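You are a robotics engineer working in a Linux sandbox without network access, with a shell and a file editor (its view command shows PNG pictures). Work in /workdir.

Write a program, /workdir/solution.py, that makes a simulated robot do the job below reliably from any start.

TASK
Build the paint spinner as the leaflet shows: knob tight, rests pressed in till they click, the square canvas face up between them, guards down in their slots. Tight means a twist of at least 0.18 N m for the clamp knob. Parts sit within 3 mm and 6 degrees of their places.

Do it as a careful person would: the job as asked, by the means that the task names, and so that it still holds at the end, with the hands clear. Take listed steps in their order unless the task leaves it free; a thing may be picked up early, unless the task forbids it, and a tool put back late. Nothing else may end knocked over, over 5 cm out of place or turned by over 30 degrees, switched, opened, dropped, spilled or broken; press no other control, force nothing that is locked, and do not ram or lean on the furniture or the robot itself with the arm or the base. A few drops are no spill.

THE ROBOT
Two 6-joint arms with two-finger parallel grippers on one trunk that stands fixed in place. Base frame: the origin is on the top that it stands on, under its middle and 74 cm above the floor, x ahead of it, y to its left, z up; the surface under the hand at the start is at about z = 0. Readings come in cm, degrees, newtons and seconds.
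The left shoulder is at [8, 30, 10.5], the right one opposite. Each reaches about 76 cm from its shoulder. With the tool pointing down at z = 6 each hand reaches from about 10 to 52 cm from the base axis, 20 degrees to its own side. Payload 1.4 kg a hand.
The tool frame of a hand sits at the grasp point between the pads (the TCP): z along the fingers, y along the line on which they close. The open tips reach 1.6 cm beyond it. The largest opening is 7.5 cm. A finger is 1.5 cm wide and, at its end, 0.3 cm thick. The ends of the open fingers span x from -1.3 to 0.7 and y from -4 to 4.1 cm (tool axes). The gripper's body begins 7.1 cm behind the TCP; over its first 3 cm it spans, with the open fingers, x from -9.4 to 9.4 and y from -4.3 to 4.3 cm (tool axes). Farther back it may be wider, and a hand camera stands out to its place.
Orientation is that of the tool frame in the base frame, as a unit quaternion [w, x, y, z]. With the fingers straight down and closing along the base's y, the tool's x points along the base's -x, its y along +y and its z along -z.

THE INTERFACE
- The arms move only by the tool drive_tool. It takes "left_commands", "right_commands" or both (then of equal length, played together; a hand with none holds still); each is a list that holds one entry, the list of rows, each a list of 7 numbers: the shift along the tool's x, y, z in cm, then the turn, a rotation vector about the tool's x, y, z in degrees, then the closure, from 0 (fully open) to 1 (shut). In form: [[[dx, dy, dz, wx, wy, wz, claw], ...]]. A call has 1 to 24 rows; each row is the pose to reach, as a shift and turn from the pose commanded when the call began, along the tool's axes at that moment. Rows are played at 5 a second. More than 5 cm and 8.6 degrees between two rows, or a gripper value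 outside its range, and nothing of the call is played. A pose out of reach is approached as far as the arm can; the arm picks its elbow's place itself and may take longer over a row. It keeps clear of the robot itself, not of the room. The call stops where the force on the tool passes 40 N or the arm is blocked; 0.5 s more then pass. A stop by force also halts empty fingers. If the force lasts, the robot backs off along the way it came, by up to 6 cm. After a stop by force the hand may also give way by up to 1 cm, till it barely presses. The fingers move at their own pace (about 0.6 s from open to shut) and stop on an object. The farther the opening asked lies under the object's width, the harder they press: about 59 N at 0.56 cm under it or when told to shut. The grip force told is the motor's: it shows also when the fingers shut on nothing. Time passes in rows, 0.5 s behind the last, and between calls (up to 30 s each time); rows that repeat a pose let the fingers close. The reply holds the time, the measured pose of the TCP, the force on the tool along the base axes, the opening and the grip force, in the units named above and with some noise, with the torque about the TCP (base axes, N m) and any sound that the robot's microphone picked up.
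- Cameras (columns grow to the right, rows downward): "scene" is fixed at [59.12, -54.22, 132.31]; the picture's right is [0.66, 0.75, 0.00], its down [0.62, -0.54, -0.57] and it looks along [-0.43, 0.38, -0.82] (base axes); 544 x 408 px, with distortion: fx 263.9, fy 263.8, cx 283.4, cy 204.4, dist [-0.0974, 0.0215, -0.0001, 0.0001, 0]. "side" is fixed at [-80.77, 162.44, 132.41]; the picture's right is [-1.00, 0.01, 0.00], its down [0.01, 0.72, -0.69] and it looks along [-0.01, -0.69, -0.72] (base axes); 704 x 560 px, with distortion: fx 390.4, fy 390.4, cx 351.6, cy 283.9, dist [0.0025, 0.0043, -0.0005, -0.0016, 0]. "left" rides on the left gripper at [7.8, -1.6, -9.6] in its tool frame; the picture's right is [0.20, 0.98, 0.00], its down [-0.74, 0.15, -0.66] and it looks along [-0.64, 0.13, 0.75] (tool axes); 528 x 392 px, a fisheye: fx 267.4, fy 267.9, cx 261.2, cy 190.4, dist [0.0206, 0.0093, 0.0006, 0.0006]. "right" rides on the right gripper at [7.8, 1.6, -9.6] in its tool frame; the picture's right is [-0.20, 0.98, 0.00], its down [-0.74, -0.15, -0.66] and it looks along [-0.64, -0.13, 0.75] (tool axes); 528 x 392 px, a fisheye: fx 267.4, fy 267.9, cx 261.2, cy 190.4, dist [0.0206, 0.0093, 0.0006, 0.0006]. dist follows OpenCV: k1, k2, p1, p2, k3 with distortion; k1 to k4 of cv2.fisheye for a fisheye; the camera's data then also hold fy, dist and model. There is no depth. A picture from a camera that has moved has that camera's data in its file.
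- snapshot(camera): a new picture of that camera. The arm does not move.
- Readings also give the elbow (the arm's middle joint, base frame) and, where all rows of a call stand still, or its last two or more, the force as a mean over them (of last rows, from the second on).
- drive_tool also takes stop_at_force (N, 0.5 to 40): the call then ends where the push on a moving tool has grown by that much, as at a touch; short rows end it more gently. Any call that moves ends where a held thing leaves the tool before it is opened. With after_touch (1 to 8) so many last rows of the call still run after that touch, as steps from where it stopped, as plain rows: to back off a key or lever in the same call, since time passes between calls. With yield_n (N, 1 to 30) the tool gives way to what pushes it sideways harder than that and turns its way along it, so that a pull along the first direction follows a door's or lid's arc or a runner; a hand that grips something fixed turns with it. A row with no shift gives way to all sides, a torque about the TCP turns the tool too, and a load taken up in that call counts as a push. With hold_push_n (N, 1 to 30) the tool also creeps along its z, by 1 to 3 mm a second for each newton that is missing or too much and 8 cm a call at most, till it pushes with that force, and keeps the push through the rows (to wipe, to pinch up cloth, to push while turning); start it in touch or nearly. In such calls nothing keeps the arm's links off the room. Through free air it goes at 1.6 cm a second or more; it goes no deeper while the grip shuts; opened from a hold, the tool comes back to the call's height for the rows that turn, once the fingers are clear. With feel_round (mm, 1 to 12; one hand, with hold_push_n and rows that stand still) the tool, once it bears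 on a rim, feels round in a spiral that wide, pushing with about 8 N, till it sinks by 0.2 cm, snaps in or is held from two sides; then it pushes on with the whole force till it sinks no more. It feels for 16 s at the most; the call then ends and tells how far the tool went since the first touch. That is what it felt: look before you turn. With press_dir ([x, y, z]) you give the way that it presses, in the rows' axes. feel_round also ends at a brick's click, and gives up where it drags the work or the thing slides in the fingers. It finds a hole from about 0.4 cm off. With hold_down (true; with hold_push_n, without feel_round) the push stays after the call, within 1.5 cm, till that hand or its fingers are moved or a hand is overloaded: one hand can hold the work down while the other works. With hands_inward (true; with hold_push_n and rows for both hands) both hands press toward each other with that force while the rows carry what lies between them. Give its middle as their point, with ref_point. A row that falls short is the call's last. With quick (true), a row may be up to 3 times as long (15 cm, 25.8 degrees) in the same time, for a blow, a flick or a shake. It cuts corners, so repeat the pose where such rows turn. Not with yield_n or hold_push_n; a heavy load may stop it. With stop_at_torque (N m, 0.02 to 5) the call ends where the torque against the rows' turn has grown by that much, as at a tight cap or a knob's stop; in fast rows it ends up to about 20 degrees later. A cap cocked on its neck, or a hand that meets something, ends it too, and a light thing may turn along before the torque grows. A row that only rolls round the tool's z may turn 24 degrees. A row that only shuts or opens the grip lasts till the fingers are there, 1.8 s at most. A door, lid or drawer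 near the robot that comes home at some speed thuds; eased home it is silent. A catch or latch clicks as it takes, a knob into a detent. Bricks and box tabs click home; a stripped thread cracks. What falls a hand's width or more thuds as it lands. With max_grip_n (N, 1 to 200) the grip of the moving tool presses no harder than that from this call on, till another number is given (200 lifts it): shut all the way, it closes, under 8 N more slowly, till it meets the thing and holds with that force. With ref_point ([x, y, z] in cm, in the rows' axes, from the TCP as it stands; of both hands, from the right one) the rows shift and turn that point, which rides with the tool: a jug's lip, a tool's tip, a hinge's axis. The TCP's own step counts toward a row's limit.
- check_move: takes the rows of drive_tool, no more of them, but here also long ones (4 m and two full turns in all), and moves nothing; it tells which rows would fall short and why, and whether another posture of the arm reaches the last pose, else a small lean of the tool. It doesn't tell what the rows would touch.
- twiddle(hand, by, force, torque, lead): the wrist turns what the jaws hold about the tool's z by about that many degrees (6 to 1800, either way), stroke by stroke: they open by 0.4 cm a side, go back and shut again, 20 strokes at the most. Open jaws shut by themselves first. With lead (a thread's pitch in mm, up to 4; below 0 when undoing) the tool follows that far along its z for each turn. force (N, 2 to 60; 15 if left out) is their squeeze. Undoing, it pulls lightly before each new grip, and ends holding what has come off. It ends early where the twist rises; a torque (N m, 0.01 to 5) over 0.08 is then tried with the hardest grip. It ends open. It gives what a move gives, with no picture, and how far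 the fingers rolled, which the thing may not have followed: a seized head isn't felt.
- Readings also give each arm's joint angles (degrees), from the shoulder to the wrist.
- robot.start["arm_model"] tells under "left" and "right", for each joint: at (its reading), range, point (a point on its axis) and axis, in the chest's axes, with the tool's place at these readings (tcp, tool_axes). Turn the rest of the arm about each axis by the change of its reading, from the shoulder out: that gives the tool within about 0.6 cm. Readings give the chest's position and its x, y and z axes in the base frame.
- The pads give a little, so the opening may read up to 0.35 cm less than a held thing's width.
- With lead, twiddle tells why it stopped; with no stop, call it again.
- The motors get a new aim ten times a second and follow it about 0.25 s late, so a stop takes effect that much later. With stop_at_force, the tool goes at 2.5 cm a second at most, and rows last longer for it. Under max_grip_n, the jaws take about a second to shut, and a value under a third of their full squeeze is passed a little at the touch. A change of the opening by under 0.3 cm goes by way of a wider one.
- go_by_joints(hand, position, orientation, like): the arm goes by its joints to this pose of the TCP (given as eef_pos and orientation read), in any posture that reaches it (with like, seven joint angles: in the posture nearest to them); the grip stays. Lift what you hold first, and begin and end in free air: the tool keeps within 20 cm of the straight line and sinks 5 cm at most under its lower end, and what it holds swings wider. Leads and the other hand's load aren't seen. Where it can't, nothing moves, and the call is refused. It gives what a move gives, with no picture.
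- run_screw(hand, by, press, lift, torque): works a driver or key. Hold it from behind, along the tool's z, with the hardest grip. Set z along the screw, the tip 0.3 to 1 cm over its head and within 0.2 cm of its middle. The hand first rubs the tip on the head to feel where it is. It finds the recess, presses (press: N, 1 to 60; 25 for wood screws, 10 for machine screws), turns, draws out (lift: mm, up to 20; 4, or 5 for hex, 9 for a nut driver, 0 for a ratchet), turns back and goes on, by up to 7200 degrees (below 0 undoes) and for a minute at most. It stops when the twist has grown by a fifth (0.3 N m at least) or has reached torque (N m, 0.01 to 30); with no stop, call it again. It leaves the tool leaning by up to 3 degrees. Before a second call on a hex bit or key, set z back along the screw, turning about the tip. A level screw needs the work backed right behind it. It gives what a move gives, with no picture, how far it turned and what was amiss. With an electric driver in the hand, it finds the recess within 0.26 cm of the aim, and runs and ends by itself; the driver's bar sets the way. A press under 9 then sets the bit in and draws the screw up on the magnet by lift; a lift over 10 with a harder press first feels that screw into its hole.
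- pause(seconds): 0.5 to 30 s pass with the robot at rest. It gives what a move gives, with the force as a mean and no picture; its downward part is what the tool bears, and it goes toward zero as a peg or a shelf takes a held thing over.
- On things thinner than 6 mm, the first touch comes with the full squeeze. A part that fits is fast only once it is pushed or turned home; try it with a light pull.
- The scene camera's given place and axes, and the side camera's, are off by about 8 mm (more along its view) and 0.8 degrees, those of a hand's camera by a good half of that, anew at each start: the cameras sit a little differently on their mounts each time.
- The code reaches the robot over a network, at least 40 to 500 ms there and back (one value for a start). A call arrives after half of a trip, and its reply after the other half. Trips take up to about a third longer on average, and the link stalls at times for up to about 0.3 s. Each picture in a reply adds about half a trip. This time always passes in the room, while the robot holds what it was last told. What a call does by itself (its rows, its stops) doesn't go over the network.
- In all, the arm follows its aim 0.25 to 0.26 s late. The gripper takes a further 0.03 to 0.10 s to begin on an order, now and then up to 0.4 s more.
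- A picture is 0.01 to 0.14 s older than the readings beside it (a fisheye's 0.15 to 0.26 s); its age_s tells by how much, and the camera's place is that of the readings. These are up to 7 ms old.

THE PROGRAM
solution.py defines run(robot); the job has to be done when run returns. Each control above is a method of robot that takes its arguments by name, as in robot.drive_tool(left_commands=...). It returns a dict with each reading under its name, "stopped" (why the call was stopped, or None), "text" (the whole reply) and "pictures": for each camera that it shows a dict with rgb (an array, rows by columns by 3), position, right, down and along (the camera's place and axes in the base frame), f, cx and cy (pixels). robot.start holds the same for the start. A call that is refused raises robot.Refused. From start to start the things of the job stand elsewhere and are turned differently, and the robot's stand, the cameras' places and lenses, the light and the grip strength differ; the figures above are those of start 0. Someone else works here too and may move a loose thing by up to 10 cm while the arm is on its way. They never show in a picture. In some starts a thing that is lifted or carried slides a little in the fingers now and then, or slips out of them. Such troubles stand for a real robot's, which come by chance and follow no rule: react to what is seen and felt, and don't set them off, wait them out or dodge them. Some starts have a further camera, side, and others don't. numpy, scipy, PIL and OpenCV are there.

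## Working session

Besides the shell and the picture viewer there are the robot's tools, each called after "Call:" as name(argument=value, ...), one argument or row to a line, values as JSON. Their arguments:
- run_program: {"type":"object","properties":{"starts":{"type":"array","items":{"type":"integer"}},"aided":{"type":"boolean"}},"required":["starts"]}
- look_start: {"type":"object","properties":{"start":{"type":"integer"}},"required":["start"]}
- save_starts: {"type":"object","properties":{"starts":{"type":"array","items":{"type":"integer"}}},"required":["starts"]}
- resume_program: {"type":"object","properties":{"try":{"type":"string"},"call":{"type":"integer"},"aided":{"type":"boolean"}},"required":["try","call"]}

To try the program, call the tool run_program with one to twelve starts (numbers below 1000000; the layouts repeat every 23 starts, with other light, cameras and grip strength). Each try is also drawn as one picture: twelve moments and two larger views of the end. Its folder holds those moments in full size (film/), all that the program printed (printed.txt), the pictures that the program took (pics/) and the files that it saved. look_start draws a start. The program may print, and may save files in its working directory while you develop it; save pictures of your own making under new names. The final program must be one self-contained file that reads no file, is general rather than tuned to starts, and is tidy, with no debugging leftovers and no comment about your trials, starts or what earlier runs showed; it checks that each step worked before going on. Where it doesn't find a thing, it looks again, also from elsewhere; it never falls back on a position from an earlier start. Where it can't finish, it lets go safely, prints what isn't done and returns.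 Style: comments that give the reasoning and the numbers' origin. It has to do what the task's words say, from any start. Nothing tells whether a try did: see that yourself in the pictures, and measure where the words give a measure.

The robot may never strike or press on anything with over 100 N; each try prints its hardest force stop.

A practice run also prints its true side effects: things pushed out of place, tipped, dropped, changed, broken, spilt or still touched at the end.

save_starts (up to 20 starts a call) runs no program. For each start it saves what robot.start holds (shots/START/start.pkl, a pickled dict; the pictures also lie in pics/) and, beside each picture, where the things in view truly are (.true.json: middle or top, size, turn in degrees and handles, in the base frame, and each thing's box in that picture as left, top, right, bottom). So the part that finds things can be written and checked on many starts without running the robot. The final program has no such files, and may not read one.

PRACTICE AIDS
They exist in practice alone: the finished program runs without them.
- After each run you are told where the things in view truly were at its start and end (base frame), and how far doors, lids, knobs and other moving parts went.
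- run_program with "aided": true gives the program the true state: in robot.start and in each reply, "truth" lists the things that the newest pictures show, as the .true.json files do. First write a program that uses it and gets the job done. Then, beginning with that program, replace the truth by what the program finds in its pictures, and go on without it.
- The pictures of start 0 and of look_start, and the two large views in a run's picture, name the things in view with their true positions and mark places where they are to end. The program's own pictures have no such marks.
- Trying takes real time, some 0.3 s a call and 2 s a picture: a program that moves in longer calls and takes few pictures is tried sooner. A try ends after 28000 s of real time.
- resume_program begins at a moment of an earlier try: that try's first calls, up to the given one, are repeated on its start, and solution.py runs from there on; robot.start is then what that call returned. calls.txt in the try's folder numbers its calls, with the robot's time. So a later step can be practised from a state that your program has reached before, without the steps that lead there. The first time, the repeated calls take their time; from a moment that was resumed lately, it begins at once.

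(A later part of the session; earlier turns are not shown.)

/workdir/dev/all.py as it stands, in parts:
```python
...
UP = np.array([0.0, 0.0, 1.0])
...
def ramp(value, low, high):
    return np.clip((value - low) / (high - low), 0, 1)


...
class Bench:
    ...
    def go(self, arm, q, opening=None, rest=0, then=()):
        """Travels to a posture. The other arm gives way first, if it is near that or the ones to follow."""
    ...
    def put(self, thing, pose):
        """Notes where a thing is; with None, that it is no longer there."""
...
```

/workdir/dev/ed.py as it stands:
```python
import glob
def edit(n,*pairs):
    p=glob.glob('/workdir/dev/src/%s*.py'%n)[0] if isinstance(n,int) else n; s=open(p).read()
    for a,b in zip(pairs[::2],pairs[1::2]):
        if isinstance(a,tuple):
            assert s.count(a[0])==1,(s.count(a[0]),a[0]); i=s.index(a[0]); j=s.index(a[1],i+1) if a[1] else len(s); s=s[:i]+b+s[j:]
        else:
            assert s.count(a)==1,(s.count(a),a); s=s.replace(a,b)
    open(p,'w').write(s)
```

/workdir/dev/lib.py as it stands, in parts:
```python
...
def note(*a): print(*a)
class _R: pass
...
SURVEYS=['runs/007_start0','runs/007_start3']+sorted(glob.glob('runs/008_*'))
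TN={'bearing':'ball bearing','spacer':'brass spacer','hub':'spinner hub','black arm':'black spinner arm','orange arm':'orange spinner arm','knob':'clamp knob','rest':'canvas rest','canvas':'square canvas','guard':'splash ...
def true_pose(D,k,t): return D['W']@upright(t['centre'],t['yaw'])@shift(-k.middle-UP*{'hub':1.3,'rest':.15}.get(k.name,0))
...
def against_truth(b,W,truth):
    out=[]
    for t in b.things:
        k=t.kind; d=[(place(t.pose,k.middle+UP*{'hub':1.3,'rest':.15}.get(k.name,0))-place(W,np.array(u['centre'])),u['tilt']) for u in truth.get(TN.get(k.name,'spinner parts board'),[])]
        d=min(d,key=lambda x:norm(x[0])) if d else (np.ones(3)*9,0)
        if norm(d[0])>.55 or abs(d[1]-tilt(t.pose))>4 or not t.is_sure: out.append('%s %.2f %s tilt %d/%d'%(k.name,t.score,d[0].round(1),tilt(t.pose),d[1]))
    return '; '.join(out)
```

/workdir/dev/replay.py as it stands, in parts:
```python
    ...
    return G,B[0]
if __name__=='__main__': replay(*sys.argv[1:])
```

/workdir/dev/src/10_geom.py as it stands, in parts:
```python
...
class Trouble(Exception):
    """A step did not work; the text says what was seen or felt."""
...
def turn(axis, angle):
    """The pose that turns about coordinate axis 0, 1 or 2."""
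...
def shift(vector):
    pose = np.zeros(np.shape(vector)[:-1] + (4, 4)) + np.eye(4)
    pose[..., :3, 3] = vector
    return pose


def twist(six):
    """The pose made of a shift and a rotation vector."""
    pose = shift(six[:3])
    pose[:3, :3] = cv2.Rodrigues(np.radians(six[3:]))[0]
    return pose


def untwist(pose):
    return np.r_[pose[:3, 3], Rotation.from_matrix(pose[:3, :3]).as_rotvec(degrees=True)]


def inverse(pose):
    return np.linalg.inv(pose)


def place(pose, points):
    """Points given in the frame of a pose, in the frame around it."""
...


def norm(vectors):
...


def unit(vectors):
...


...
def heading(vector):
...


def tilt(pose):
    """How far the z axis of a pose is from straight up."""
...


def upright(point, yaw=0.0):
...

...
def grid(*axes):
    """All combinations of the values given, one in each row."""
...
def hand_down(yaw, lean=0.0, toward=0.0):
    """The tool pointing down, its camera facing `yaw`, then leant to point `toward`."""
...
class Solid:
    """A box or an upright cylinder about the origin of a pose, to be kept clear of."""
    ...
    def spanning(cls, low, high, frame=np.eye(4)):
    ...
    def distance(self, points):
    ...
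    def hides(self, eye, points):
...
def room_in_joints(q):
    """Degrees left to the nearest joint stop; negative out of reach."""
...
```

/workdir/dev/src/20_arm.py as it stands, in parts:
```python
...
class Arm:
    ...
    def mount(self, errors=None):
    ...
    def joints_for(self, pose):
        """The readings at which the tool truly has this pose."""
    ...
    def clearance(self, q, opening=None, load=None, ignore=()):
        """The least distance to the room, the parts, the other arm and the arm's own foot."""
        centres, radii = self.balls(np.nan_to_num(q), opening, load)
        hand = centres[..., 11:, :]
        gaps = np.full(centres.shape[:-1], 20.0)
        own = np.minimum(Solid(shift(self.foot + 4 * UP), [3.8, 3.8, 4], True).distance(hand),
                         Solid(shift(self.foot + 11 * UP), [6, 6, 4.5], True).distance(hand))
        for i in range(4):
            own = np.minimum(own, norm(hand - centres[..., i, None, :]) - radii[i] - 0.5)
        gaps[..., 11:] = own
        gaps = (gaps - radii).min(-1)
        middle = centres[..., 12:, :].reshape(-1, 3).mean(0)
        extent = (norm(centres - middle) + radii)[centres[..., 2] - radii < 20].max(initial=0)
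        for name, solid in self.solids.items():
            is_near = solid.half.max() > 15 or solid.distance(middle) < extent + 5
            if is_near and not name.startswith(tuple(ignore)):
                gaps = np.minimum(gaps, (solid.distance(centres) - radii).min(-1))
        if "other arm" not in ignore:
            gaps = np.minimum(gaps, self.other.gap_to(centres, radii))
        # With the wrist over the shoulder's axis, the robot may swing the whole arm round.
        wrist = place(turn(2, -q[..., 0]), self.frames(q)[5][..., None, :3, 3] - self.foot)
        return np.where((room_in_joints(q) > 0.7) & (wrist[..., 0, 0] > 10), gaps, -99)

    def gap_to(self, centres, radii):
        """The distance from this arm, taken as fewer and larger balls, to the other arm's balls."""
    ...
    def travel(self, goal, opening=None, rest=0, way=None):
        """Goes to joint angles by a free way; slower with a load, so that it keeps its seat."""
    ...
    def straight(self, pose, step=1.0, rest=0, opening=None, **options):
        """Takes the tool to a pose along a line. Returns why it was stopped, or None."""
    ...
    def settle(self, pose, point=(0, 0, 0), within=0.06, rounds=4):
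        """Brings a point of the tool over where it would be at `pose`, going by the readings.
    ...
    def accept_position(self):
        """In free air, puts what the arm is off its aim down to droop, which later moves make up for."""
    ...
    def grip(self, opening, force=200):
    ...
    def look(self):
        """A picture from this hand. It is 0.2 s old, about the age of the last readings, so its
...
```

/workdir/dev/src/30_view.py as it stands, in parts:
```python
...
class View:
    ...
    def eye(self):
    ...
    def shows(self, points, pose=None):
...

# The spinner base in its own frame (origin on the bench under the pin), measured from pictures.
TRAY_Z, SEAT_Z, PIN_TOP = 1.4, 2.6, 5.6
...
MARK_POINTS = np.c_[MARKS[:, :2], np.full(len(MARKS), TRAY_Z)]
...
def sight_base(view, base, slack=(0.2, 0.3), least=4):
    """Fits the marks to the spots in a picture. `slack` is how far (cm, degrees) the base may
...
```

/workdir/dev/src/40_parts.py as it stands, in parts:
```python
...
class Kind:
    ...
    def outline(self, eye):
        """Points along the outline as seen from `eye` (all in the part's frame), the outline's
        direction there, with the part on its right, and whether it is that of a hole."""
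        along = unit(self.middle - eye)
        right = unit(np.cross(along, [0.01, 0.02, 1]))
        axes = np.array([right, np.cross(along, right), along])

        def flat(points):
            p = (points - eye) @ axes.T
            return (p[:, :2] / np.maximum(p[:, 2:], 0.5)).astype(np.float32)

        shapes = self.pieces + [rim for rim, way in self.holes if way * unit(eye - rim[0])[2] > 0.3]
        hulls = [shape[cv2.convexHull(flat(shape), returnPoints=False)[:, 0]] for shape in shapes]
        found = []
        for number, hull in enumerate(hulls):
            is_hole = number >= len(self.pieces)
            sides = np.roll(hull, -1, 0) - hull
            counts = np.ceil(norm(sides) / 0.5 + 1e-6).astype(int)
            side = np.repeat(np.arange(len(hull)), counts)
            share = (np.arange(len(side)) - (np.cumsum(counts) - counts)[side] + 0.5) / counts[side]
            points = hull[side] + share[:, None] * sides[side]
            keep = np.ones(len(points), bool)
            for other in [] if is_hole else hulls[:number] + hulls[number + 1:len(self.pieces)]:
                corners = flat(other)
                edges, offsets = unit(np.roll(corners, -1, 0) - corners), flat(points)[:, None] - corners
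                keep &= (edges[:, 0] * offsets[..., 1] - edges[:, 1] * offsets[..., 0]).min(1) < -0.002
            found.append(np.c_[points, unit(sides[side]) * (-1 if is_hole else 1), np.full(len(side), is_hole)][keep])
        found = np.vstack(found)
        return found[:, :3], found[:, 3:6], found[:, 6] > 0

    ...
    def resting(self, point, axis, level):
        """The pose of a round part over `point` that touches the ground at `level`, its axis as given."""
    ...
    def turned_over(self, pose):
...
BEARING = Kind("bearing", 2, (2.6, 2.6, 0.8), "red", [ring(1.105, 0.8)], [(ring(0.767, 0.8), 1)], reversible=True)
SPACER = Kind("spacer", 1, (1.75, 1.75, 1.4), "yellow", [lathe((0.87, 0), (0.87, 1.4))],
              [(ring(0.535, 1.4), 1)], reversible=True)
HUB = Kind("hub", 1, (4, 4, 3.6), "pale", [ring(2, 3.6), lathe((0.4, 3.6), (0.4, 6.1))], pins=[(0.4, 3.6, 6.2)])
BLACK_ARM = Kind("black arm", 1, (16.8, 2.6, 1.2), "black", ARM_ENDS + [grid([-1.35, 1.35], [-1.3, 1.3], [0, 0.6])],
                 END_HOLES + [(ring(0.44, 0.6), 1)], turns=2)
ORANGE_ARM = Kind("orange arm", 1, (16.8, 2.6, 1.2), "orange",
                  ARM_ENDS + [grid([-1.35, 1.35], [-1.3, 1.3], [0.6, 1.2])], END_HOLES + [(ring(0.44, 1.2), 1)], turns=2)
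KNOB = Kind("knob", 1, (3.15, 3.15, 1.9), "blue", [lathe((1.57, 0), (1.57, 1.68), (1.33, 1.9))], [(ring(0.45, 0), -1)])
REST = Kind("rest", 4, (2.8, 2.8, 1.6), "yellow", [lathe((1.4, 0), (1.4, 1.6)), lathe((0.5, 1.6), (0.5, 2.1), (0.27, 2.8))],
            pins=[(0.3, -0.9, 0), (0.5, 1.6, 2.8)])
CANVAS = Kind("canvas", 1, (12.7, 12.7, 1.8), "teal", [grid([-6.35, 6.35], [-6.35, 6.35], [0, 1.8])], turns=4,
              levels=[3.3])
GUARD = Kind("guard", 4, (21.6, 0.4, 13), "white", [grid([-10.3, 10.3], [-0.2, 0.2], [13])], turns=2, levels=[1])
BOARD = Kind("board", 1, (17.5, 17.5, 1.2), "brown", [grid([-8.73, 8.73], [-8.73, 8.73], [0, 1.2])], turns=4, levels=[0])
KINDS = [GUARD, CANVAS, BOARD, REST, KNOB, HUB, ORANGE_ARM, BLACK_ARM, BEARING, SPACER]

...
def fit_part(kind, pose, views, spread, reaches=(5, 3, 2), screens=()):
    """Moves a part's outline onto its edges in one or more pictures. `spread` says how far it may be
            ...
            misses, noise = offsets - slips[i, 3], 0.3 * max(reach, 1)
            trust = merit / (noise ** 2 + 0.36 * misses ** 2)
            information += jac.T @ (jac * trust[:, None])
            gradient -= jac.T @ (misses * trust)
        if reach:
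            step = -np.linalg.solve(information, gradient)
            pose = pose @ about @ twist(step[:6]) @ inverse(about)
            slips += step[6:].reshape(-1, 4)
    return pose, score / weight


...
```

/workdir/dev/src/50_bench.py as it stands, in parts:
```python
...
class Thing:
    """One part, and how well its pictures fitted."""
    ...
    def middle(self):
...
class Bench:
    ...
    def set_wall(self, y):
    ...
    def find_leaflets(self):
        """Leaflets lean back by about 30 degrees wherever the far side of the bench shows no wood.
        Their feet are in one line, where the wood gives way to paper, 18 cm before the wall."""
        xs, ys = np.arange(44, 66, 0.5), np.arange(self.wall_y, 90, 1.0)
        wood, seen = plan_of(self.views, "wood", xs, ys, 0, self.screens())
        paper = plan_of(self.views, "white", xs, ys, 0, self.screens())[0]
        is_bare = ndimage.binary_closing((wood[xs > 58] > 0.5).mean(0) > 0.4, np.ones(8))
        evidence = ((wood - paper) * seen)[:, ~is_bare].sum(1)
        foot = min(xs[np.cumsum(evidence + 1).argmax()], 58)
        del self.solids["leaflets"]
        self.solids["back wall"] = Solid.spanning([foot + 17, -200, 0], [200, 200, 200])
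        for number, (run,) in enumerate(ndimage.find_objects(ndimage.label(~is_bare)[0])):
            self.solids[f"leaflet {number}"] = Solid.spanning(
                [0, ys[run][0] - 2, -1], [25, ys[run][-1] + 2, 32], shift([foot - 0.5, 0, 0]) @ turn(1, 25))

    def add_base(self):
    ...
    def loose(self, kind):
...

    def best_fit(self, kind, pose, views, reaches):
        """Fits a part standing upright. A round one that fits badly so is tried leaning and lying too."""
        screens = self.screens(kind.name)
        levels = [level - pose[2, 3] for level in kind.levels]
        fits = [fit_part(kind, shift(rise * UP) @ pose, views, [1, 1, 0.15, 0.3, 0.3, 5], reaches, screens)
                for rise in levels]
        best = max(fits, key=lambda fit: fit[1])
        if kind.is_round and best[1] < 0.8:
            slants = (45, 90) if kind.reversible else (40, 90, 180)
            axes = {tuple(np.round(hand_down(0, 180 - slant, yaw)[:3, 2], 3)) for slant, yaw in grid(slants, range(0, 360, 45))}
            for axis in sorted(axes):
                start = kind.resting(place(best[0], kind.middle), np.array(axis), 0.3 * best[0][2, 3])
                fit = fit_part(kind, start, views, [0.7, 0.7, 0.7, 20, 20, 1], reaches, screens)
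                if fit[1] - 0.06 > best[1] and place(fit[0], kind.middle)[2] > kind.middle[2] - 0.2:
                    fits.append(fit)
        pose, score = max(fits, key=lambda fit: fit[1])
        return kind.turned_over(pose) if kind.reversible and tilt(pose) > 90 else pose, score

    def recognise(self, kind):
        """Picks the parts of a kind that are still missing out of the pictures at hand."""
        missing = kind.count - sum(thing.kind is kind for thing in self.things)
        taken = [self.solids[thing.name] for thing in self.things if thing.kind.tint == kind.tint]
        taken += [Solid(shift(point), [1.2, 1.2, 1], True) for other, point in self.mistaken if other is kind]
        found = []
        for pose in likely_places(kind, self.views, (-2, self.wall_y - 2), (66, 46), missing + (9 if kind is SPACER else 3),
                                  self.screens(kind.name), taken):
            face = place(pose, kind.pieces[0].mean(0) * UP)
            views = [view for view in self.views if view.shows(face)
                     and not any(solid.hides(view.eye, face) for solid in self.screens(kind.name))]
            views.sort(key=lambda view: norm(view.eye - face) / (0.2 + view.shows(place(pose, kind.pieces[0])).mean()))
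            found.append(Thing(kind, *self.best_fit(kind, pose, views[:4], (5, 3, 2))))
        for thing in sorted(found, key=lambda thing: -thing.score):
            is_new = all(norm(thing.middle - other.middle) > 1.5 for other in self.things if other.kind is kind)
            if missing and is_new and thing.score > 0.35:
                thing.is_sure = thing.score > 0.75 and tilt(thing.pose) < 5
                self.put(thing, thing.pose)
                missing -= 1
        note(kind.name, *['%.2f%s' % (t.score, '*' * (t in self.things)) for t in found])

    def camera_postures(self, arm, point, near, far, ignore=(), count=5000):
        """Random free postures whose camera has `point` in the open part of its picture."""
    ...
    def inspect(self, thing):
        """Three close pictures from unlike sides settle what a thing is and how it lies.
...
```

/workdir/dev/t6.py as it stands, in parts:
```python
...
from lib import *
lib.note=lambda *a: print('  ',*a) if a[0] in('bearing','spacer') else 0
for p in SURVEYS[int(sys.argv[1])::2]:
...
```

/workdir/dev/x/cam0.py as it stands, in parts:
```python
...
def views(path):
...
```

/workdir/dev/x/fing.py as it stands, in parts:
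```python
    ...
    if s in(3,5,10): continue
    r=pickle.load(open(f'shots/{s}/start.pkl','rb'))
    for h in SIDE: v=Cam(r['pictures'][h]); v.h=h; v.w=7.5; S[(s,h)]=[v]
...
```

```bash
cd /workdir && python3 - <<'E'
import sys; sys.path.insert(0,'dev')
from ed import edit
edit(40,'KINDS = [GUARD, CANVAS, BOARD, REST, KNOB, HUB, ORANGE_ARM, BLACK_ARM, BEARING, SPACER]','KINDS = [GUARD, CANVAS, BOARD, ORANGE_ARM, BLACK_ARM, HUB, REST, KNOB, BEARING, SPACER]',
'''    return pose, score / weight
''','''    return pose, score / weight - 0.015 * np.sum((moved / prior)[6:] ** 2) / (4 * len(views) + 1)
''',
'''counts = np.ceil(norm(sides) / 0.5 + 1e-6).astype(int)''','''counts = np.maximum(np.ceil(norm(sides) / 0.5), 3 if len(hull) < 9 else 1).astype(int)''')
edit(50,('    def best_fit(','    def recognise('),'''    def ground_under(self, point):
        """The height of what a small part over this point would stand on."""
        supports = [solid for name, solid in self.solids.items() if name.startswith(("board", "tray")) or " arm" in name]
        return max([0] + [round(2 * solid.half[2], 1) for solid in supports
                          if solid.distance(np.r_[point[:2], 0.6]) < 0])

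    def best_fit(self, kind, pose, views, reaches):
        """Fits a part standing upright. A round one that fits badly so is tried leaning and lying too."""
        screens, fits = self.screens(kind.name), []
        levels = kind.levels if len(kind.levels) == 1 else {0, self.ground_under(pose[:3, 3]) or 1.2}
        for level, along in grid(sorted(levels), np.arange(-2.4, 2.5, 0.6) if kind is GUARD else [0]):
            start = shift((level - pose[2, 3]) * UP) @ pose @ shift([along, 0, 0])
            fitted, score = fit_part(kind, start, views, [1, 1, 0.15, 0.3, 0.3, 5], reaches, screens)
            hovers = kind.is_round and abs(level - self.ground_under(fitted[:3, 3])) > 0.5
            fits.append((fitted, score - 0.15 * hovers - 0.05 * (level == 1.2 and not kind.is_round)))
        pose, score = max(fits, key=lambda fit: fit[1])
        if kind.is_round and 0.2 < score < 0.8:
            slants = (45, 90) if kind.reversible else (40, 90, 180)
            axes = {tuple(np.round(hand_down(0, 180 - slant, yaw)[:3, 2], 3) + 0) for slant, yaw in grid(slants, range(0, 360, 45))}
            for axis in sorted(axes):
                start = kind.resting(pose[:3, 3], np.array(axis), 0.3 * pose[2, 3])
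                fit = fit_part(kind, start, views, [0.7, 0.7, 0.7, 20, 20, 1], reaches, screens)
                if fit[1] > score + 0.06 and place(fit[0], kind.middle)[2] > kind.middle[2] - 0.2:
                    fits.append(fit)
        pose, score = max(fits, key=lambda fit: fit[1])
        return kind.turned_over(pose) if kind.reversible and tilt(pose) > 90 else pose, score

''',
'''            found.append(Thing(kind, *self.best_fit(kind, pose, views[:4], (5, 3, 2))))
''','''            found.append(Thing(kind, *self.best_fit(kind, pose, views[:5], (5, 3, 2))))
            if sum(thing.score > 0.8 for thing in found) >= missing:
                break
''','thing.is_sure = thing.score > 0.75 and','thing.is_sure = thing.score > 0.78 and',
'''ndimage.binary_closing((wood[xs > 58] > 0.5).mean(0) > 0.4, np.ones(8))''','''~ndimage.binary_opening((wood[xs > 58] > 0.5).mean(0) < 0.4, np.ones(10))''')
edit('dev/lib.py',"if norm(d[0])>.55 or","if k is not BOARD and (5>norm(d[0])>.65 or norm(d[0])>7 or abs(d[0][2])>.3 or"," or not t.is_sure:"," or not t.is_sure):","    return '; '.join(out)","    return '; '.join(out+['NO '+k.name for k in KINDS if sum(t.kind is k for t in b.things)<k.count])")
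edit('dev/t6.py',"if a[0] in('bearing','spacer')","if 0")
E
export OMP_NUM_THREADS=1 OPENBLAS_NUM_THREADS=1; python3 dev/t6.py 0 > /tmp/a 2>&1 & python3 dev/t6.py 1 > /tmp/b 2>&1; wait; cat /tmp/a /tmp/b | sed 's/\[\[.*\]\]//; s/\[-[0-9][0-9], .*//'
```

```text
runs/007_start0 
    56.0 17 guard 0.71 [ 0.2 -0.   0.2] tilt 0/0; black arm 0.78 [ 0.1  0.4 -0.1] tilt 0/0; bearing 0.72 [-0.1 -0.  -0.2] tilt 0/0; spacer 0.85 [ 0.  -0.2 -0.3] tilt 0/0 24 s
runs/008_start1 
    50.0 17 guard 0.85 [-0.4  0.3  0.5] tilt 1/0; guard 0.78 [-0.1  0.3  0.5] tilt 0/0; orange arm 0.78 [-0.1 -0.1 -0.1] tilt 0/0; black arm 0.72 [-0.3  0.  -0.1] tilt 0/0; hub 0.78 [-0.  -0.2 -0.1] tilt 0/0; bearing 0.96 [-0.1  0.  -0.4] tilt 0/0; bearing 0.75 [-0.2 -0.4 -0.1] tilt 0/0; spacer 0.83 [ 0.  -0.   0.1] tilt 87/90 29 s
runs/008_start13 
    54.5 17 guard 0.92 [0.4 0.2 0.3] tilt 0/0; canvas 0.68 [ 0.5  0.1 -0.2] tilt 2/0; bearing 0.71 [-0.3  0.4 -0.3] tilt 45/44; bearing 0.55 [-0. -0.  0.] tilt 0/0; spacer 0.76 [-0.1  0.2  0.2] tilt 87/90 32 s
runs/008_start2 
    54.0 17 guard 0.95 [0.1 0.  0.5] tilt 0/0; canvas 0.78 [ 0.3 -0.1  0. ] tilt 1/0; black arm 0.68 [-0.2  0.2 -0.3] tilt 0/0; knob 0.97 [-0.2 -0.1  0.2] tilt 37/36; bearing 0.64 [-0.3  0.1 -0. ] tilt 0/0; spacer 0.73 [-0.  -0.  -0.1] tilt 0/0 34 s
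runs/008_start8 
    54.5 17 guard 0.94 [-0.6 -0.3  0.2] tilt 0/0; guard 0.93 [-0.4 -0.5  0.3] tilt 0/0; guard 0.92 [-0.6 -0.3  0.2] tilt 0/0; black arm 0.62 [-0.3  0.1 -0.1] tilt 0/0; bearing 0.73 [-0.  -0.1 -0.2] tilt 47/45 26 s
runs/007_start3 
    55.5 17 guard 0.88 [-0.6  0.2  0.1] tilt 0/0; guard 0.72 [ 0.3 -0.3  0.1] tilt 0/0; black arm 0.75 [-0.1 -0.  -0.1] tilt 0/0; bearing 0.86 [ 0.1 -0.  -0.4] tilt 0/0; bearing 0.74 [-0.2 -0.2 -0.5] tilt 48/46 25 s
runs/008_start12 
    55.0 17 guard 0.91 [-0.2  0.1  0.5] tilt 0/0; canvas 0.78 [ 0.6  0.1 -0.2] tilt 1/0; black arm 0.51 [-0.   0.1 -0.2] tilt 0/0; bearing 0.73 [-0.4 -0.2 -0.5] tilt 52/51 25 s
runs/008_start15 
    55.5 17 canvas 0.76 [ 0.3  0.1 -0.1] tilt 0/0; orange arm 0.64 [-0.1 -0.  -0.2] tilt 0/0; bearing 0.62 [ 0.2 -0.1 -0.2] tilt 0/0 31 s
runs/008_start5 
    54.5 17 guard 0.95 [-0.7 -0.2  0.2] tilt 0/0; guard 0.89 [-0.5 -0.1  0.4] tilt 0/0; black arm 0.71 [-0.4 -0.3 -0.3] tilt 0/0; bearing 0.94 [ 0.2 -0.  -0.5] tilt 0/0; bearing 0.89 [ 0.5 -0.1 -0.4] tilt 0/0; spacer 0.64 [-0.2 -0.  -0.1] tilt 0/0 31 s
runs/008_start9 
    56.0 17 canvas 0.69 [-0.  -0.1 -0.2] tilt 1/0; black arm 0.75 [-0.2  0.2 -0.1] tilt 0/0; knob 0.71 [-0.4 -0.1  0. ] tilt 83/90; bearing 0.85 [-0.6 -0.4 -0.4] tilt 0/0 25 s
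```

```bash
cd /workdir && python3 - <<'E'
import sys; sys.path.insert(0,'dev')
from ed import edit
edit(50,'[1, 1, 0.15, 0.3, 0.3, 5]','[1, 1, 0.02, 0.05, 0.05, 5]')
E
cat > dev/src/60_hands.py <<'E'

# ---------------------------------------------------------------- handling

# The last 2.8 cm of a finger's gripping face, as points (x, z) of the tool frame.
PAD = grid(np.arange(-3, 0.56, 0.05), np.arange(-1.2, 1.61, 0.05))
PAD = PAD[PAD[:, 0] > -0.72 - 0.89 * (1.4 - PAD[:, 1]).clip(0)]
# How far the fingers reach down a part's sides: to 1.5 mm and more above its underside.
BITE = {BEARING: 0.66, SPACER: 1.1, HUB: 1.9, BLACK_ARM: 0.95, ORANGE_ARM: 0.95, KNOB: 1.4, REST: 1.25, GUARD: 2.6}
# How far it is lifted straight: out of its hole or stand and over what lies about.
LIFT = {GUARD: 6.0, CANVAS: 2.5}
APPROACH = 3.5
NO_LOAD = np.zeros((0, 4))


def symmetries(kind):
    return turn(2, np.arange(0, 360, 15 if kind.is_round else 360 / kind.turns))


def grip_width(kind):
    return kind.size[2 if kind is CANVAS else 1]


def side_grasps(kind):
    """Tool poses that grip a part across its y axis, and what speaks against each. The tool may
    lean about that axis, since the wrist's stop rules out an upright tool far from the shoulder."""
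    options = []
    # An arm is held beside its notch, where the other arm is to lie, best with the notch in view.
    places = {0: 0} if kind.is_round else {3: 0, 4.5: 0.4, 6.2: 1, -3.4: 1.5, -5.5: 2}
    if kind is GUARD:
        places = {x: (x / 6) ** 2 for x in np.arange(-9, 9.1, 1.5)}
    for lean in range(-84, 91, 6):
        tool = hand_down(0, lean)
        pad = PAD @ tool[:3, [0, 2]].T
        low = pad[:, 2].min()
        offset = [-pad[pad[:, 2] < low + BITE[kind], 0].mean(), 0, kind.size[2] - BITE[kind] - low]
        if kind.is_round and not -36 <= lean <= 48:
            offset = kind.middle - place(tool, [-0.15, 0, 1.1])
        options += [(shift([x, 0, 0]) @ shift(offset) @ tool, cost + ((lean - 6) / (45 if kind is GUARD else 22)) ** 2)
                    for x, cost in places.items()]
    tools, costs = map(np.array, zip(*options))
    return tools, tools, costs


def canvas_grasps():
    """The canvas is wider than the hand opens, so it is gripped by its thickness, beside the middle
    of an edge, where a rest will be. Near the bench the hand has to dip; the canvas then tips by as
    much when the fingers shut. Returns the tool poses before and after that, and their costs."""
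    options = []
    for side, (along, slant), roll, dip in itertools.product(
            (-1, 1), [(4, -15), (4, 0), (4.2, 15), (4.6, 30), (5.1, 45)], (-90, 90), range(0, 25, 4)):
        at = upright([-5.1, side * along, 0.9], -side * slant)
        options.append([at @ hand_down(0, 90 - d) @ turn(2, roll) @ shift([0.6, 0, -0.3]) for d in (dip, 0)]
                       + [(dip / 9) ** 2])
    return map(np.array, zip(*options))


class Hold:
    """How a part is to be taken, and then how it sits in the hand."""

    def __init__(self, arm, thing, source, taking, holding, opening, way_out, goal, cost):
        self.arm, self.thing, self.kind, self.source = arm, thing, thing.kind, source
        self.taking, self.holding, self.opening, self.way_out = taking, holding, opening, way_out
        self.goal, self.cost = goal, cost
        self.in_tool = inverse(holding)
        self.in_camera = inverse(arm.mount()) @ self.in_tool

    @property
    def pose(self):
        return self.arm.tool() @ self.in_tool

    def tool_for(self, pose):
        return pose @ inverse(self.in_tool)


class Lost(Trouble):
    """A part is not where it was: it has been moved, or has slipped from the fingers."""


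class Hands(Bench):
    """Takes parts up, carries them and brings them over their places."""

    def strain(self, arm, tools, opening, ignore=(), loads=None, tight=0.05):
        """What speaks against each series of tool poses: joints near their stops, things near the
        hand. At a series' first pose the fingertips may be as close as `tight`."""
        q = arm.joints_for(tools)
        room = room_in_joints(q).min(-1)
        costs, good = np.full(room.shape, np.inf), room > 2
        if good.any():
            gaps = arm.clearance(q[good], opening, NO_LOAD, ("clutter", "other arm", *ignore))
            costs[good] = np.where(gaps.min(1) > tight, 3 * ramp(gaps[:, 1:].min(1), 0.7, 0) ** 2, np.inf)
        return costs + 2 * ramp(room, 9, 2) ** 2 + (np.nan_to_num(q[..., 0, 4:] / [80, 200]) ** 2).sum(-1)

    def way_out(self, thing):
        """The shift that frees a part: straight up, or aslant from under an overhang."""
        balls, lift = thing.kind.balls(), LIFT.get(thing.kind, 3.0)
        ways = np.array([UP] + [hand_down(0, 180 - slant, yaw)[:3, 2] for slant, yaw in grid([30, 55], range(0, 360, 30))])
        points = place(thing.pose, balls[:, :3]) + ways[:, None, None] * lift * np.array([0.55, 0.8, 1])[:, None, None]
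        gaps = np.min([solid.distance(points) - balls[:, 3] for name, solid in self.solids.items()
                       if not name.startswith((thing.name, "clutter", "stand"))], 0).min((1, 2))
        return lift * ways[0 if gaps[0] > 0.35 else gaps.argmax()]

    def plan_hold(self, thing, goals, rise, goal_costs=0.0, arms=None):
        """The best way to take a thing so that the same hand can lower it by `rise` into one of `goals`."""
        kind, best = thing.kind, None
        taking, holding, costs = canvas_grasps() if kind is CANVAS else side_grasps(kind)
        sources = thing.pose @ symmetries(kind)
        if kind.reversible and tilt(thing.pose) > 60:
            sources = np.vstack([sources, kind.turned_over(sources)])
        width, way_out = grip_width(kind), self.way_out(thing)
        for arm in arms or (self.right, self.left):
            at = goals[:, None] @ holding
            series = [at, shift(0.6 * UP) @ at, at @ shift(-2.5 * UP), shift((rise + 1) * UP) @ at]
            placing = self.strain(arm, np.stack(series, 2), width + 1, [thing.name]) + np.reshape(goal_costs, (-1, 1))
            # The right hand does the work where it can, so that the left one is free to watch.
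            later = placing.min(0) + costs + (arm is self.left and kind is not GUARD)
            usable = np.flatnonzero(later < min(later.min() + 9, best.cost if best else np.inf))
            for spare, cost in ((2.2, 0), (1.1, 0.6), (0.6, 2)) if len(usable) else ():
                if best and best.cost < later.min() + cost:
                    break
                at = sources[:, None] @ taking[usable]
                series = [at, shift(0.6 * UP * (kind is not CANVAS)) @ at, at @ shift(-APPROACH / 2 * UP),
                          at @ shift(-APPROACH * UP), shift(way_out) @ at]
                total = self.strain(arm, np.stack(series, 2), width + spare) + later[usable] + cost
                i, j = np.unravel_index(total.argmin(), total.shape)
                if total[i, j] < (best.cost if best else np.inf):
                    best = Hold(arm, thing, sources[i], taking[usable[j]], holding[usable[j]], width + spare,
                                way_out, goals[placing[:, usable[j]].argmin()], total[i, j])
        return best

    def sight_loose(self, hold, reach):
        """Where the part lies as this hand's camera sees it, which cancels the errors of the hand's pose."""
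        kind, view, screens = hold.kind, self.look(hold.arm), self.screens(hold.kind.name)
        slant = 0.02 if tilt(hold.source) < 5 else 2
        spread = [0.5, 0.5, 0.02 if slant < 1 else 0.5, slant, slant, 0.01 if kind.is_round else 3]
        starts = [shift([x, y, 0]) @ hold.source for x, y in grid(*[[0, -reach, reach]] * 2)]
        pose, score = max((fit_part(kind, start, [view], spread, (8, 5, 3, 2), screens) for start in starts),
                          key=lambda fit: fit[1] - 0.05 * norm(fit[0][:3, 3] - hold.source[:3, 3]))
        # One picture tells little of the distance, so the part is slid along the line of sight to its known height.
        sight = place(pose, kind.middle) - view.eye
        if slant > 1:
            pose = shift(sight * (place(hold.source, kind.middle) - view.eye - sight)[2] / sight[2]) @ pose
        note('sight', kind.name, score, pose[:3, 3] - hold.source[:3, 3])
        if score < 0.45:
            raise Lost(f"the {kind.name} is no longer where it was")
        hold.source = pose

    def take(self, hold):
        arm, kind, width = hold.arm, hold.kind, grip_width(hold.kind)
        tool = hold.source @ hold.taking
        self.go(arm, arm.joints_for(tool @ shift(-APPROACH * UP)), hold.opening, 3, [arm.joints_for(tool)])
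        arm.accept_position()
        self.sight_loose(hold, 0.5)
        for _ in range(3):
            tool = hold.source @ hold.taking
            if arm.straight(tool, 0.7, 3):
                raise Trouble(f"something is in the way to the {kind.name}")
            arm.settle(tool, UP, 0.1, 2)
            self.sight_loose(hold, 0.25)
            if norm(place(hold.source @ hold.taking, UP) - place(arm.tool(), UP)) < 0.25:
                break
        found = inverse(hold.source) @ arm.tool()
        if abs(arm.grip(0, 40) - width + 0.1) > 0.4:
            raise Lost(f"the fingers shut to {arm.width} cm on the {kind.name}")
        # The pads centre the part and square it between them; along them it stays as it was found.
        off = untwist(inverse(hold.taking) @ found) * [1, 0, 1, 0, 1, 0]
        hold.in_tool = inverse(hold.holding @ twist(off))
        hold.in_camera = inverse(arm.mount()) @ hold.in_tool
        note('gripped', arm.width, off)
        self.put(hold.thing, None)
        balls = kind.balls()
        arm.load = np.c_[place(hold.in_tool, balls[:, :3]), balls[:, 3]]
        if arm.straight(shift(hold.way_out) @ arm.tool(arm.aim), 0.8, 1):
            raise Trouble(f"the {kind.name} is caught")
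        self.check_grip(hold)

    @staticmethod
    def check_grip(hold):
        if abs(hold.arm.width - grip_width(hold.kind) + 0.1) > min(0.4, grip_width(hold.kind) / 2):
            raise Lost(f"the {hold.kind.name} has slipped from the fingers")

    def look_anchored(self, arm):
        """A picture whose camera pose is set right by the marks on the tray, if it shows enough of them."""
        view = self.look(arm)
        sighting = sight_base(view, self.base)
        if sighting:
            note('anchor', arm.hand, sighting.marks, place(self.base @ inverse(sighting.seen) @ inverse(view.pose), self.base[:3, 3] + 6 * UP) - self.base[:3, 3] - 6 * UP)
            view.pose, view.doubt = self.base @ inverse(sighting.seen), 0.04
        return view

    def post_watcher(self, arm, points):
        """Puts a hand where its camera sees `points` past the other hand, and from another side than that does."""
        middle, screens = points.mean(0), self.screens() + [arm.other]
        marks = place(self.base, MARK_POINTS)
        other_sight = unit((arm.other.tool() @ arm.other.mount())[:3, 3] - middle)
        q, eyes = self.camera_postures(arm, middle, 24, 50)
        q, eyes = np.vstack([arm.q, q]), np.vstack([(arm.tool() @ arm.mount())[:3, 3], eyes])
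        merit = (norm(np.cross(unit(eyes - middle), other_sight)) - norm(eyes - middle) / 40
                 - 0.7 * unit(eyes - middle)[:, 2] ** 2 - np.abs(q - arm.q).max(1) / 600
                 - 2 * ramp(arm.other.gap_to(*arm.balls(q)), 8, 3))
        merit[0] += 0.35
        for i, camera in enumerate(arm.tool(q) @ arm.mount()):
            for wanted, weight in ((points, 2), (marks, 0.8)):
                hidden = np.any([screen.hides(eyes[i], wanted) for screen in screens], 0)
                merit[i] += weight * np.mean(self.narrow_view[arm].shows(wanted, camera) & ~hidden)
        if merit.argmax():
            arm.travel(q[merit.argmax()], 0.5, 3)

    def sight_held(self, hold, views):
        """Measures how the part sits in the hand; views[0] is that hand's own."""
        kind, start = hold.kind, views[0].pose @ hold.in_camera
        across = np.abs(hold.in_tool[1, :3])
        spread = np.r_[0.4 - 0.25 * across, 1 + 3 * across] * [1, 1, 1, 1, 1, 0.01 if kind.is_round else 1]
        pose, score = fit_part(kind, start, views, spread, (8, 5, 3, 2, 1.5), self.screens() + [hold.arm])
        note('held', kind.name, score, untwist(inverse(start) @ pose))
        hold.in_camera, hold.in_tool = inverse(views[0].pose) @ pose, inverse(hold.arm.tool()) @ pose
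        return score

    def bring(self, hold, pose, step=0.8, mouth=(0, 0, 0)):
        """Moves the held part to a pose in free air, with its point `mouth` exactly over its place."""
        if hold.arm.straight(hold.tool_for(pose), step, 3):
            raise Trouble(f"the {hold.kind.name} met something on its way")
        hold.arm.settle(hold.tool_for(pose), place(hold.in_tool, mouth))

    def carry(self, hold, rise):
        """Carries the part to `rise` above its goal and has both cameras look at it there."""
        arm, hover = hold.arm, shift(rise * UP) @ hold.goal
        self.go(arm, arm.joints_for(hold.tool_for(shift(UP) @ hover)), None, 2, [arm.joints_for(hold.tool_for(hold.goal))])
        self.check_grip(hold)
        arm.accept_position()
        self.bring(hold, hover)
        self.post_watcher(arm.other, place(hover, hold.kind.pieces[0][::len(hold.kind.pieces[0]) // 14 + 1]))

E
cat > dev/t7.py <<'E'
import sys,json; sys.path.insert(0,'dev')
from lib import *
def scene(s):
    r=_R(); r.start=pickle.load(open(f'shots/{s}/start.pkl','rb')); b=Hands(r); T={}
    for f in glob.glob(f'shots/{s}/**/*.true.json',recursive=True):
        J=json.load(open(f))
        for t in (J if isinstance(J,list) else [v for v in J.values() if isinstance(v,list)][0]):
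            if t not in T.setdefault(t['name'],[]) and all(u['centre']!=t['centre'] for u in T[t['name']]): T[t['name']].append(t)
    t=T['spinner base'][0]; b.base=upright([*t['centre'][:2],0],t['yaw']+90); b.add_base(); b.set_wall(b.base[1,3]-49)
    del b.solids['unseen']; b.solids['leaflets']=Solid.spanning([0,b.wall_y+20,-1],[25,b.wall_y+66,32],shift([b.base[0,3]+15,0,0])@turn(1,25))
    for k in KINDS:
        for t in T.get(TN.get(k.name,'spinner parts board'),[]):
            th=Thing(k,true_pose({'W':np.eye(4)},k,t),1); th.tilt=t['tilt']; b.put(th,th.pose)
    g=b.loose(GUARD); b.solids['stand']=Solid(upright([*np.mean([x.middle for x in g],0)[:2],2],heading(g[0].pose[:3,0])),[6.3,7.7,2])
    b.solids['pedestal']=Solid(shift([*b.loose(CANVAS)[0].middle[:2],1.6]),[3.1,3.1,1.6],True)
    return b
def desc(h):
    if not h: return 'NONE'
    z=h.taking[:3,2]; return '%s%d/%.1f'%(h.arm.hand[0],np.degrees(np.arcsin(-z[2])) if h.kind is CANVAS else np.degrees(np.arctan2(z[0],-z[2])),h.cost)
if __name__=='__main__':
  for s in range(int(sys.argv[1]),23,2):
    b=scene(s); out=[]; t0=time.time()
    for k,z,rise in ((BEARING,2.6,3.5),(SPACER,3.4,2.7),(HUB,2.6,3.5),(BLACK_ARM,6.2,3.1),(ORANGE_ARM,6.2,3.1),(KNOB,7.4,1.9),(REST,7.4,1.4),(CANVAS,9,1.7),(GUARD,1.4,6.6)):
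        out.append(k.name[:3].upper())
        for i,th in enumerate(sorted(b.loose(k),key=lambda t:t.middle[1])):
            G=b.base@shift(z*UP); S=symmetries(k)
            if k is BLACK_ARM: G=G@turn(2,45)
            if k is ORANGE_ARM: G=G@turn(2,-45)
            if k is REST: G=G@turn(2,90*i)@shift([7.08,0,0])
            if k is GUARD: G=G@turn(2,[-90,0,180,90][i])@shift([11.8,0,0])@turn(2,90)
            h=b.plan_hold(th,G@S,rise) if th.tilt<5 else None; out.append(desc(h) if th.tilt<5 else 'T')
            if k is CANVAS: out.append('any:'+desc(b.plan_hold(th,G@symmetries(HUB),rise)))
            b.put(th,G if k is GUARD else None)
    print(s,b.base[:2,3].round(),*out,round(time.time()-t0),flush=True)
E
export OMP_NUM_THREADS=1 OPENBLAS_NUM_THREADS=1; python3 dev/t7.py 0 > /tmp/a 2>&1 & python3 dev/t7.py 1 > /tmp/b 2>&1; wait; cat /tmp/a /tmp/b
```

```text
Traceback (most recent call last):
  File "/workdir/dev/t7.py", line 22, in <module>
    b=scene(s); out=[]; t0=time.time()
  File "/workdir/dev/t7.py", line 4, in scene
    r=_R(); r.start=pickle.load(open(f'shots/{s}/start.pkl','rb')); b=Hands(r); T={}
      ^^
NameError: name '_R' is not defined
Traceback (most recent call last):
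  File "/workdir/dev/t7.py", line 22, in <module>
    b=scene(s); out=[]; t0=time.time()
  File "/workdir/dev/t7.py", line 4, in scene
    r=_R(); r.start=pickle.load(open(f'shots/{s}/start.pkl','rb')); b=Hands(r); T={}
      ^^
NameError: name '_R' is not defined
```

```bash
cd /workdir && sed -i 's/^from lib import \*/from lib import *\nfrom lib import _R/' dev/t7.py; cat > dev/two.sh <<'E'
export OMP_NUM_THREADS=1 OPENBLAS_NUM_THREADS=1; python3 $1 0 $2 > /tmp/a 2>&1 & python3 $1 1 $2 > /tmp/b 2>&1; wait; cat /tmp/a /tmp/b
E
bash dev/two.sh dev/t7.py
```

```text
0 [ 39. -19.] BEA r-11/3.7 SPA r6/0.0 HUB r6/0.0 BLA r6/0.1 ORA r6/0.1 KNO r6/0.0 RES r12/0.1 r6/0.0 r6/0.0 r6/0.0 CAN NONE any:NONE GUA NONE l66/2.4 l36/0.7 l48/1.5 8
2 [ 36. -28.] BEA r6/0.0 r-29/3.3 SPA HUB r18/0.3 BLA r12/2.3 ORA r6/0.1 KNO T RES r6/0.0 r6/0.0 r6/0.0 r6/0.0 CAN NONE any:NONE GUA r24/0.5 l72/4.1 l48/1.3 r54/1.9 7
4 [ 40. -10.] BEA r6/0.1 r6/0.0 SPA r6/0.0 HUB r6/0.0 BLA NONE ORA r12/0.3 KNO r6/0.0 RES r12/0.1 r12/0.1 r6/0.0 CAN NONE any:NONE GUA r36/0.8 r66/3.4 l30/0.5 l30/0.5 7
6 [40. -4.] BEA r6/0.0 SPA HUB r6/0.0 BLA r24/0.7 ORA l24/2.3 KNO r12/0.1 RES r18/0.3 r18/0.3 r6/0.0 r6/0.0 CAN NONE any:NONE GUA r54/1.8 l66/2.6 l24/0.3 l24/0.2 7
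8 [ 40. -10.] BEA r6/0.0 T SPA r6/0.0 HUB r6/0.0 BLA r12/0.1 ORA r12/0.3 KNO r6/0.0 RES r12/0.1 r12/0.1 r6/0.0 CAN NONE any:NONE GUA r42/1.0 r66/3.8 l30/0.4 l30/0.4 7
10 [40.  1.] BEA r12/0.2 r12/0.1 SPA r12/0.1 HUB r12/0.1 BLA r18/0.3 ORA l18/1.3 KNO r18/0.3 RES r24/0.7 r24/0.7 r6/0.0 CAN NONE any:NONE GUA l48/1.5 l60/2.1 l24/0.2 l24/0.2 8
12 [40.  0.] BEA r12/0.1 T SPA r12/0.1 HUB r12/0.1 BLA l36/5.8 ORA l24/2.0 KNO r12/0.1 RES r24/0.7 r24/0.7 r6/0.0 CAN NONE any:NONE GUA l48/1.4 NONE l24/0.2 l24/0.2 7
14 [ 39. -28.] BEA r6/0.0 r6/0.0 SPA r6/0.0 HUB r24/0.7 BLA r6/0.1 ORA r30/1.4 KNO r6/0.0 RES r6/0.0 r6/0.0 r6/0.0 CAN NONE any:NONE GUA r24/0.2 l84/6.0 l54/1.5 r36/0.7 7
16 [ 40. -29.] BEA r30/1.2 r6/0.0 SPA r6/0.1 HUB r6/0.0 BLA r6/1.6 ORA r6/0.3 KNO r6/0.0 RES r6/0.0 r6/0.0 r6/0.0 CAN NONE any:NONE GUA r24/0.2 NONE l54/1.9 r30/0.6 7
18 [ 40. -14.] BEA r6/0.0 SPA r6/0.0 HUB r6/0.0 BLA r6/0.0 ORA r6/0.1 KNO r0/0.4 RES r12/0.1 r6/0.0 r6/0.0 r6/0.0 CAN NONE any:NONE GUA r36/0.6 l66/3.4 l36/0.6 l36/0.8 8
20 [39. -9.] BEA r6/0.0 r6/0.0 SPA r6/0.0 HUB r6/0.0 BLA r12/0.1 ORA r12/0.3 KNO r6/0.0 RES r12/0.1 r12/0.1 r6/0.0 CAN NONE any:NONE GUA r60/2.1 l66/2.4 l30/0.3 l30/0.4 7
22 [38. -9.] BEA r6/0.0 r6/0.0 SPA r6/0.0 HUB r6/0.0 BLA r12/0.1 ORA r6/0.4 KNO r0/0.6 RES r12/0.1 r12/0.1 r6/0.0 CAN NONE any:NONE GUA NONE l60/2.1 l30/0.3 l30/0.4 8
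1 [ 34. -14.] BEA r6/0.1 r6/0.0 SPA T HUB r6/0.0 BLA r6/0.0 ORA r6/0.1 KNO r6/0.0 RES r6/0.0 r6/0.0 r6/0.0 CAN NONE any:NONE GUA r36/1.7 l60/2.2 l30/0.4 l36/0.8 7
3 [38. -6.] BEA r6/0.0 T SPA r18/0.6 HUB r-11/1.6 BLA r12/0.1 ORA r24/1.0 KNO r12/0.1 RES r12/0.2 r12/0.1 r6/0.0 CAN NONE any:NONE GUA l66/2.5 l60/2.0 l24/0.2 l24/0.4 7
5 [38.  0.] BEA r12/0.1 r12/0.1 SPA r12/0.1 HUB r12/0.1 BLA r30/3.2 ORA l18/1.6 KNO r12/0.1 RES r18/0.3 r18/0.3 r6/0.0 CAN NONE any:NONE GUA l54/1.6 l60/2.1 l24/0.2 l24/0.2 8
7 [ 40. -20.] BEA r6/0.0 SPA r6/0.0 HUB r6/0.0 BLA r6/0.0 ORA r6/0.1 KNO r6/0.0 RES r12/0.1 r6/0.0 r6/0.0 CAN NONE any:NONE GUA r36/0.6 l72/3.8 l42/0.9 l48/1.6 7
9 [39.  1.] BEA r12/0.1 r12/0.1 SPA r12/0.1 HUB r12/0.1 BLA r18/1.1 ORA l30/2.3 KNO T RES r24/0.7 r24/0.7 r6/0.1 CAN NONE any:NONE GUA l48/1.3 l66/2.6 l24/0.3 l24/0.2 7
11 [ 38. -28.] BEA r6/0.0 r-5/0.3 SPA r6/0.0 HUB r12/0.1 BLA r6/0.1 ORA r6/0.1 KNO r6/0.1 RES r6/0.0 r6/0.0 r6/0.0 CAN NONE any:NONE GUA r24/0.2 l78/6.3 l54/1.7 r30/0.4 7
13 [ 40. -19.] BEA SPA T HUB r6/0.0 BLA r6/0.1 ORA r6/0.1 KNO r6/0.0 RES r12/0.1 r6/0.0 r6/0.0 r6/0.0 CAN NONE any:NONE GUA r30/0.6 NONE l36/0.9 l42/1.3 6
15 [40. -9.] BEA r6/0.0 r0/0.1 SPA r6/0.0 HUB r6/0.0 BLA r12/0.1 ORA r12/0.3 KNO r6/0.0 RES r12/0.1 r12/0.1 r6/0.0 CAN NONE any:NONE GUA r66/2.7 l66/2.4 l30/0.3 l30/0.4 8
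17 [40. -9.] BEA r12/0.1 r6/0.1 SPA r6/0.0 HUB r6/0.0 BLA r12/0.2 ORA r12/0.3 KNO r6/0.0 RES r12/0.1 r12/0.1 r6/0.0 CAN NONE any:NONE GUA r48/1.1 l66/2.6 l30/0.4 l30/0.4 8
19 [ 37. -13.] BEA r-5/0.7 r6/0.0 SPA r6/0.0 HUB l42/3.9 BLA r6/0.1 ORA r6/0.2 KNO r6/0.0 RES r12/0.1 r6/0.0 r6/0.0 CAN NONE any:NONE GUA r42/1.0 l66/2.5 l30/0.4 l36/0.7 8
21 [ 40. -19.] BEA r6/0.0 r6/0.0 SPA r6/0.0 HUB r6/0.0 BLA NONE ORA r6/0.1 KNO r6/0.0 RES r12/0.1 r6/0.0 r6/0.0 CAN NONE any:NONE GUA r30/0.4 l72/4.0 l36/0.9 l42/1.3 7
```

```bash
cd /workdir && cat >> dev/lib.py <<'E'
def why(b,arm,tools,opening,ignore=()):
    import collections
    q=arm.joints_for(tools.reshape(-1,4,4)); ok=room_in_joints(q)>2; C=collections.Counter(joints=int((~ok).sum())); best=(-99,)
    for i in np.flatnonzero(ok):
        c,r=arm.balls(q[i],opening,NO_LOAD); tot=float(arm.clearance(q[i],opening,NO_LOAD,('clutter','other arm',*ignore)))
        g={n:(s.distance(c)-r) for n,s in b.solids.items() if not n.startswith(('clutter',*ignore))}; n=min(g,key=lambda n:g[n].min())
        key='ok' if tot>.05 else 'wrist' if tot==-99 else 'own' if tot<g[n].min()-1e-6 else n[:8]+':%.1f'%r[g[n].argmin()]
        C[key]+=1
        if tot>best[0]: best=(round(tot,2),key,n,int(i),q[i].round())
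    return C.most_common(7),best
E
python3 - <<'E'
import sys; sys.path.insert(0,'dev')
from t7 import *
for s in (2,0,5):
    b=scene(s); th=b.loose(CANVAS)[0]
    for t in list(b.things):
        if t.kind not in (CANVAS,GUARD,BOARD): b.put(t,None)
    tk,ho,c=canvas_grasps()
    print(s,'pick',*why(b,b.right,(th.pose@symmetries(CANVAS))[:,None]@tk,4))
    print('  place',*why(b,b.right,(b.base@shift(9*UP)@symmetries(HUB))[:,None]@ho[::7],2.8,['canvas']))
for s in (4,21):
    b=scene(s); th=b.loose(BLACK_ARM)[0]; print(th.middle,heading(th.pose[:3,0]),*why(b,b.right,(th.pose@symmetries(BLACK_ARM))[:,None]@side_grasps(BLACK_ARM)[0],3.7))
E
```

```text
2 pick [('joints', 432), ('ok', 56), ('post 2:4.4', 15), ('leaflets:1.6', 13), ('post 3:1.6', 12), ('rim 3:1.3', 12), ('rim 3:1.6', 6)] (0.82, 'ok', 'canvas 104', 150, array([-55.,  32., 139., -65., -39.,  80.]))
  place [('joints', 480)] (-99,)
0 pick [('joints', 479), ('ok', 29), ('post 2:2.3', 10), ('post 2:1.6', 10), ('rim 3:1.3', 9), ('rim 3:1.2', 8), ('side wal:4.6', 6)] (0.82, 'ok', 'canvas 119', 150, array([-50.,  23., 167., -85., -34.,  82.]))
  place [('joints', 476), ('ok', 2), ('post 1:1.6', 2)] (1.71, 'ok', 'post 2', 101, array([-20.,  33., 135., -78., -86.,  90.]))
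5 pick [('joints', 468), ('ok', 49), ('rim 3:1.2', 9), ('post 2:3.4', 8), ('post 2:2.3', 7), ('rim 3:1.3', 5), ('post 2:1.5', 5)] (0.76, 'ok', 'canvas 134', 416, array([-25.,  22., 146., -38., -71.,  52.]))
  place [('joints', 439), ('ok', 32), ('post 2:2.3', 4), ('post 1:1.3', 1), ('post 3:1.3', 1), ('post 3:2.3', 1), ('post 3:1.6', 1)] (2.83, 'ok', 'post 1', 35, array([ 72.,  29., 145., -84.,  72.,  90.]))
[ 8.3 12.4  0.6] 83.0 [('joints', 225), ('camera m:4.6', 27), ('bench:2.3', 18), ('camera m:2.3', 13), ('camera m:4.4', 7), ('camera m:5.2', 6), ('camera m:5.5', 3)] (-1.8, 'camera m:3.6', 'camera mast', 102, array([87., 28., 99., 17.,  2.,  3.]))
[23.6  3.6  0.6] 89.0 [('joints', 218), ('guard 16:1.6', 28), ('bench:2.3', 25), ('guard 16:1.3', 19), ('black ar:2.3', 4), ('post 1:1.3', 3), ('guard 16:1.2', 2)] (-0.43, 'post 1:1.3', 'post 1', 104, array([ 51.,  -0., 134.,  17., -21., -33.]))
```

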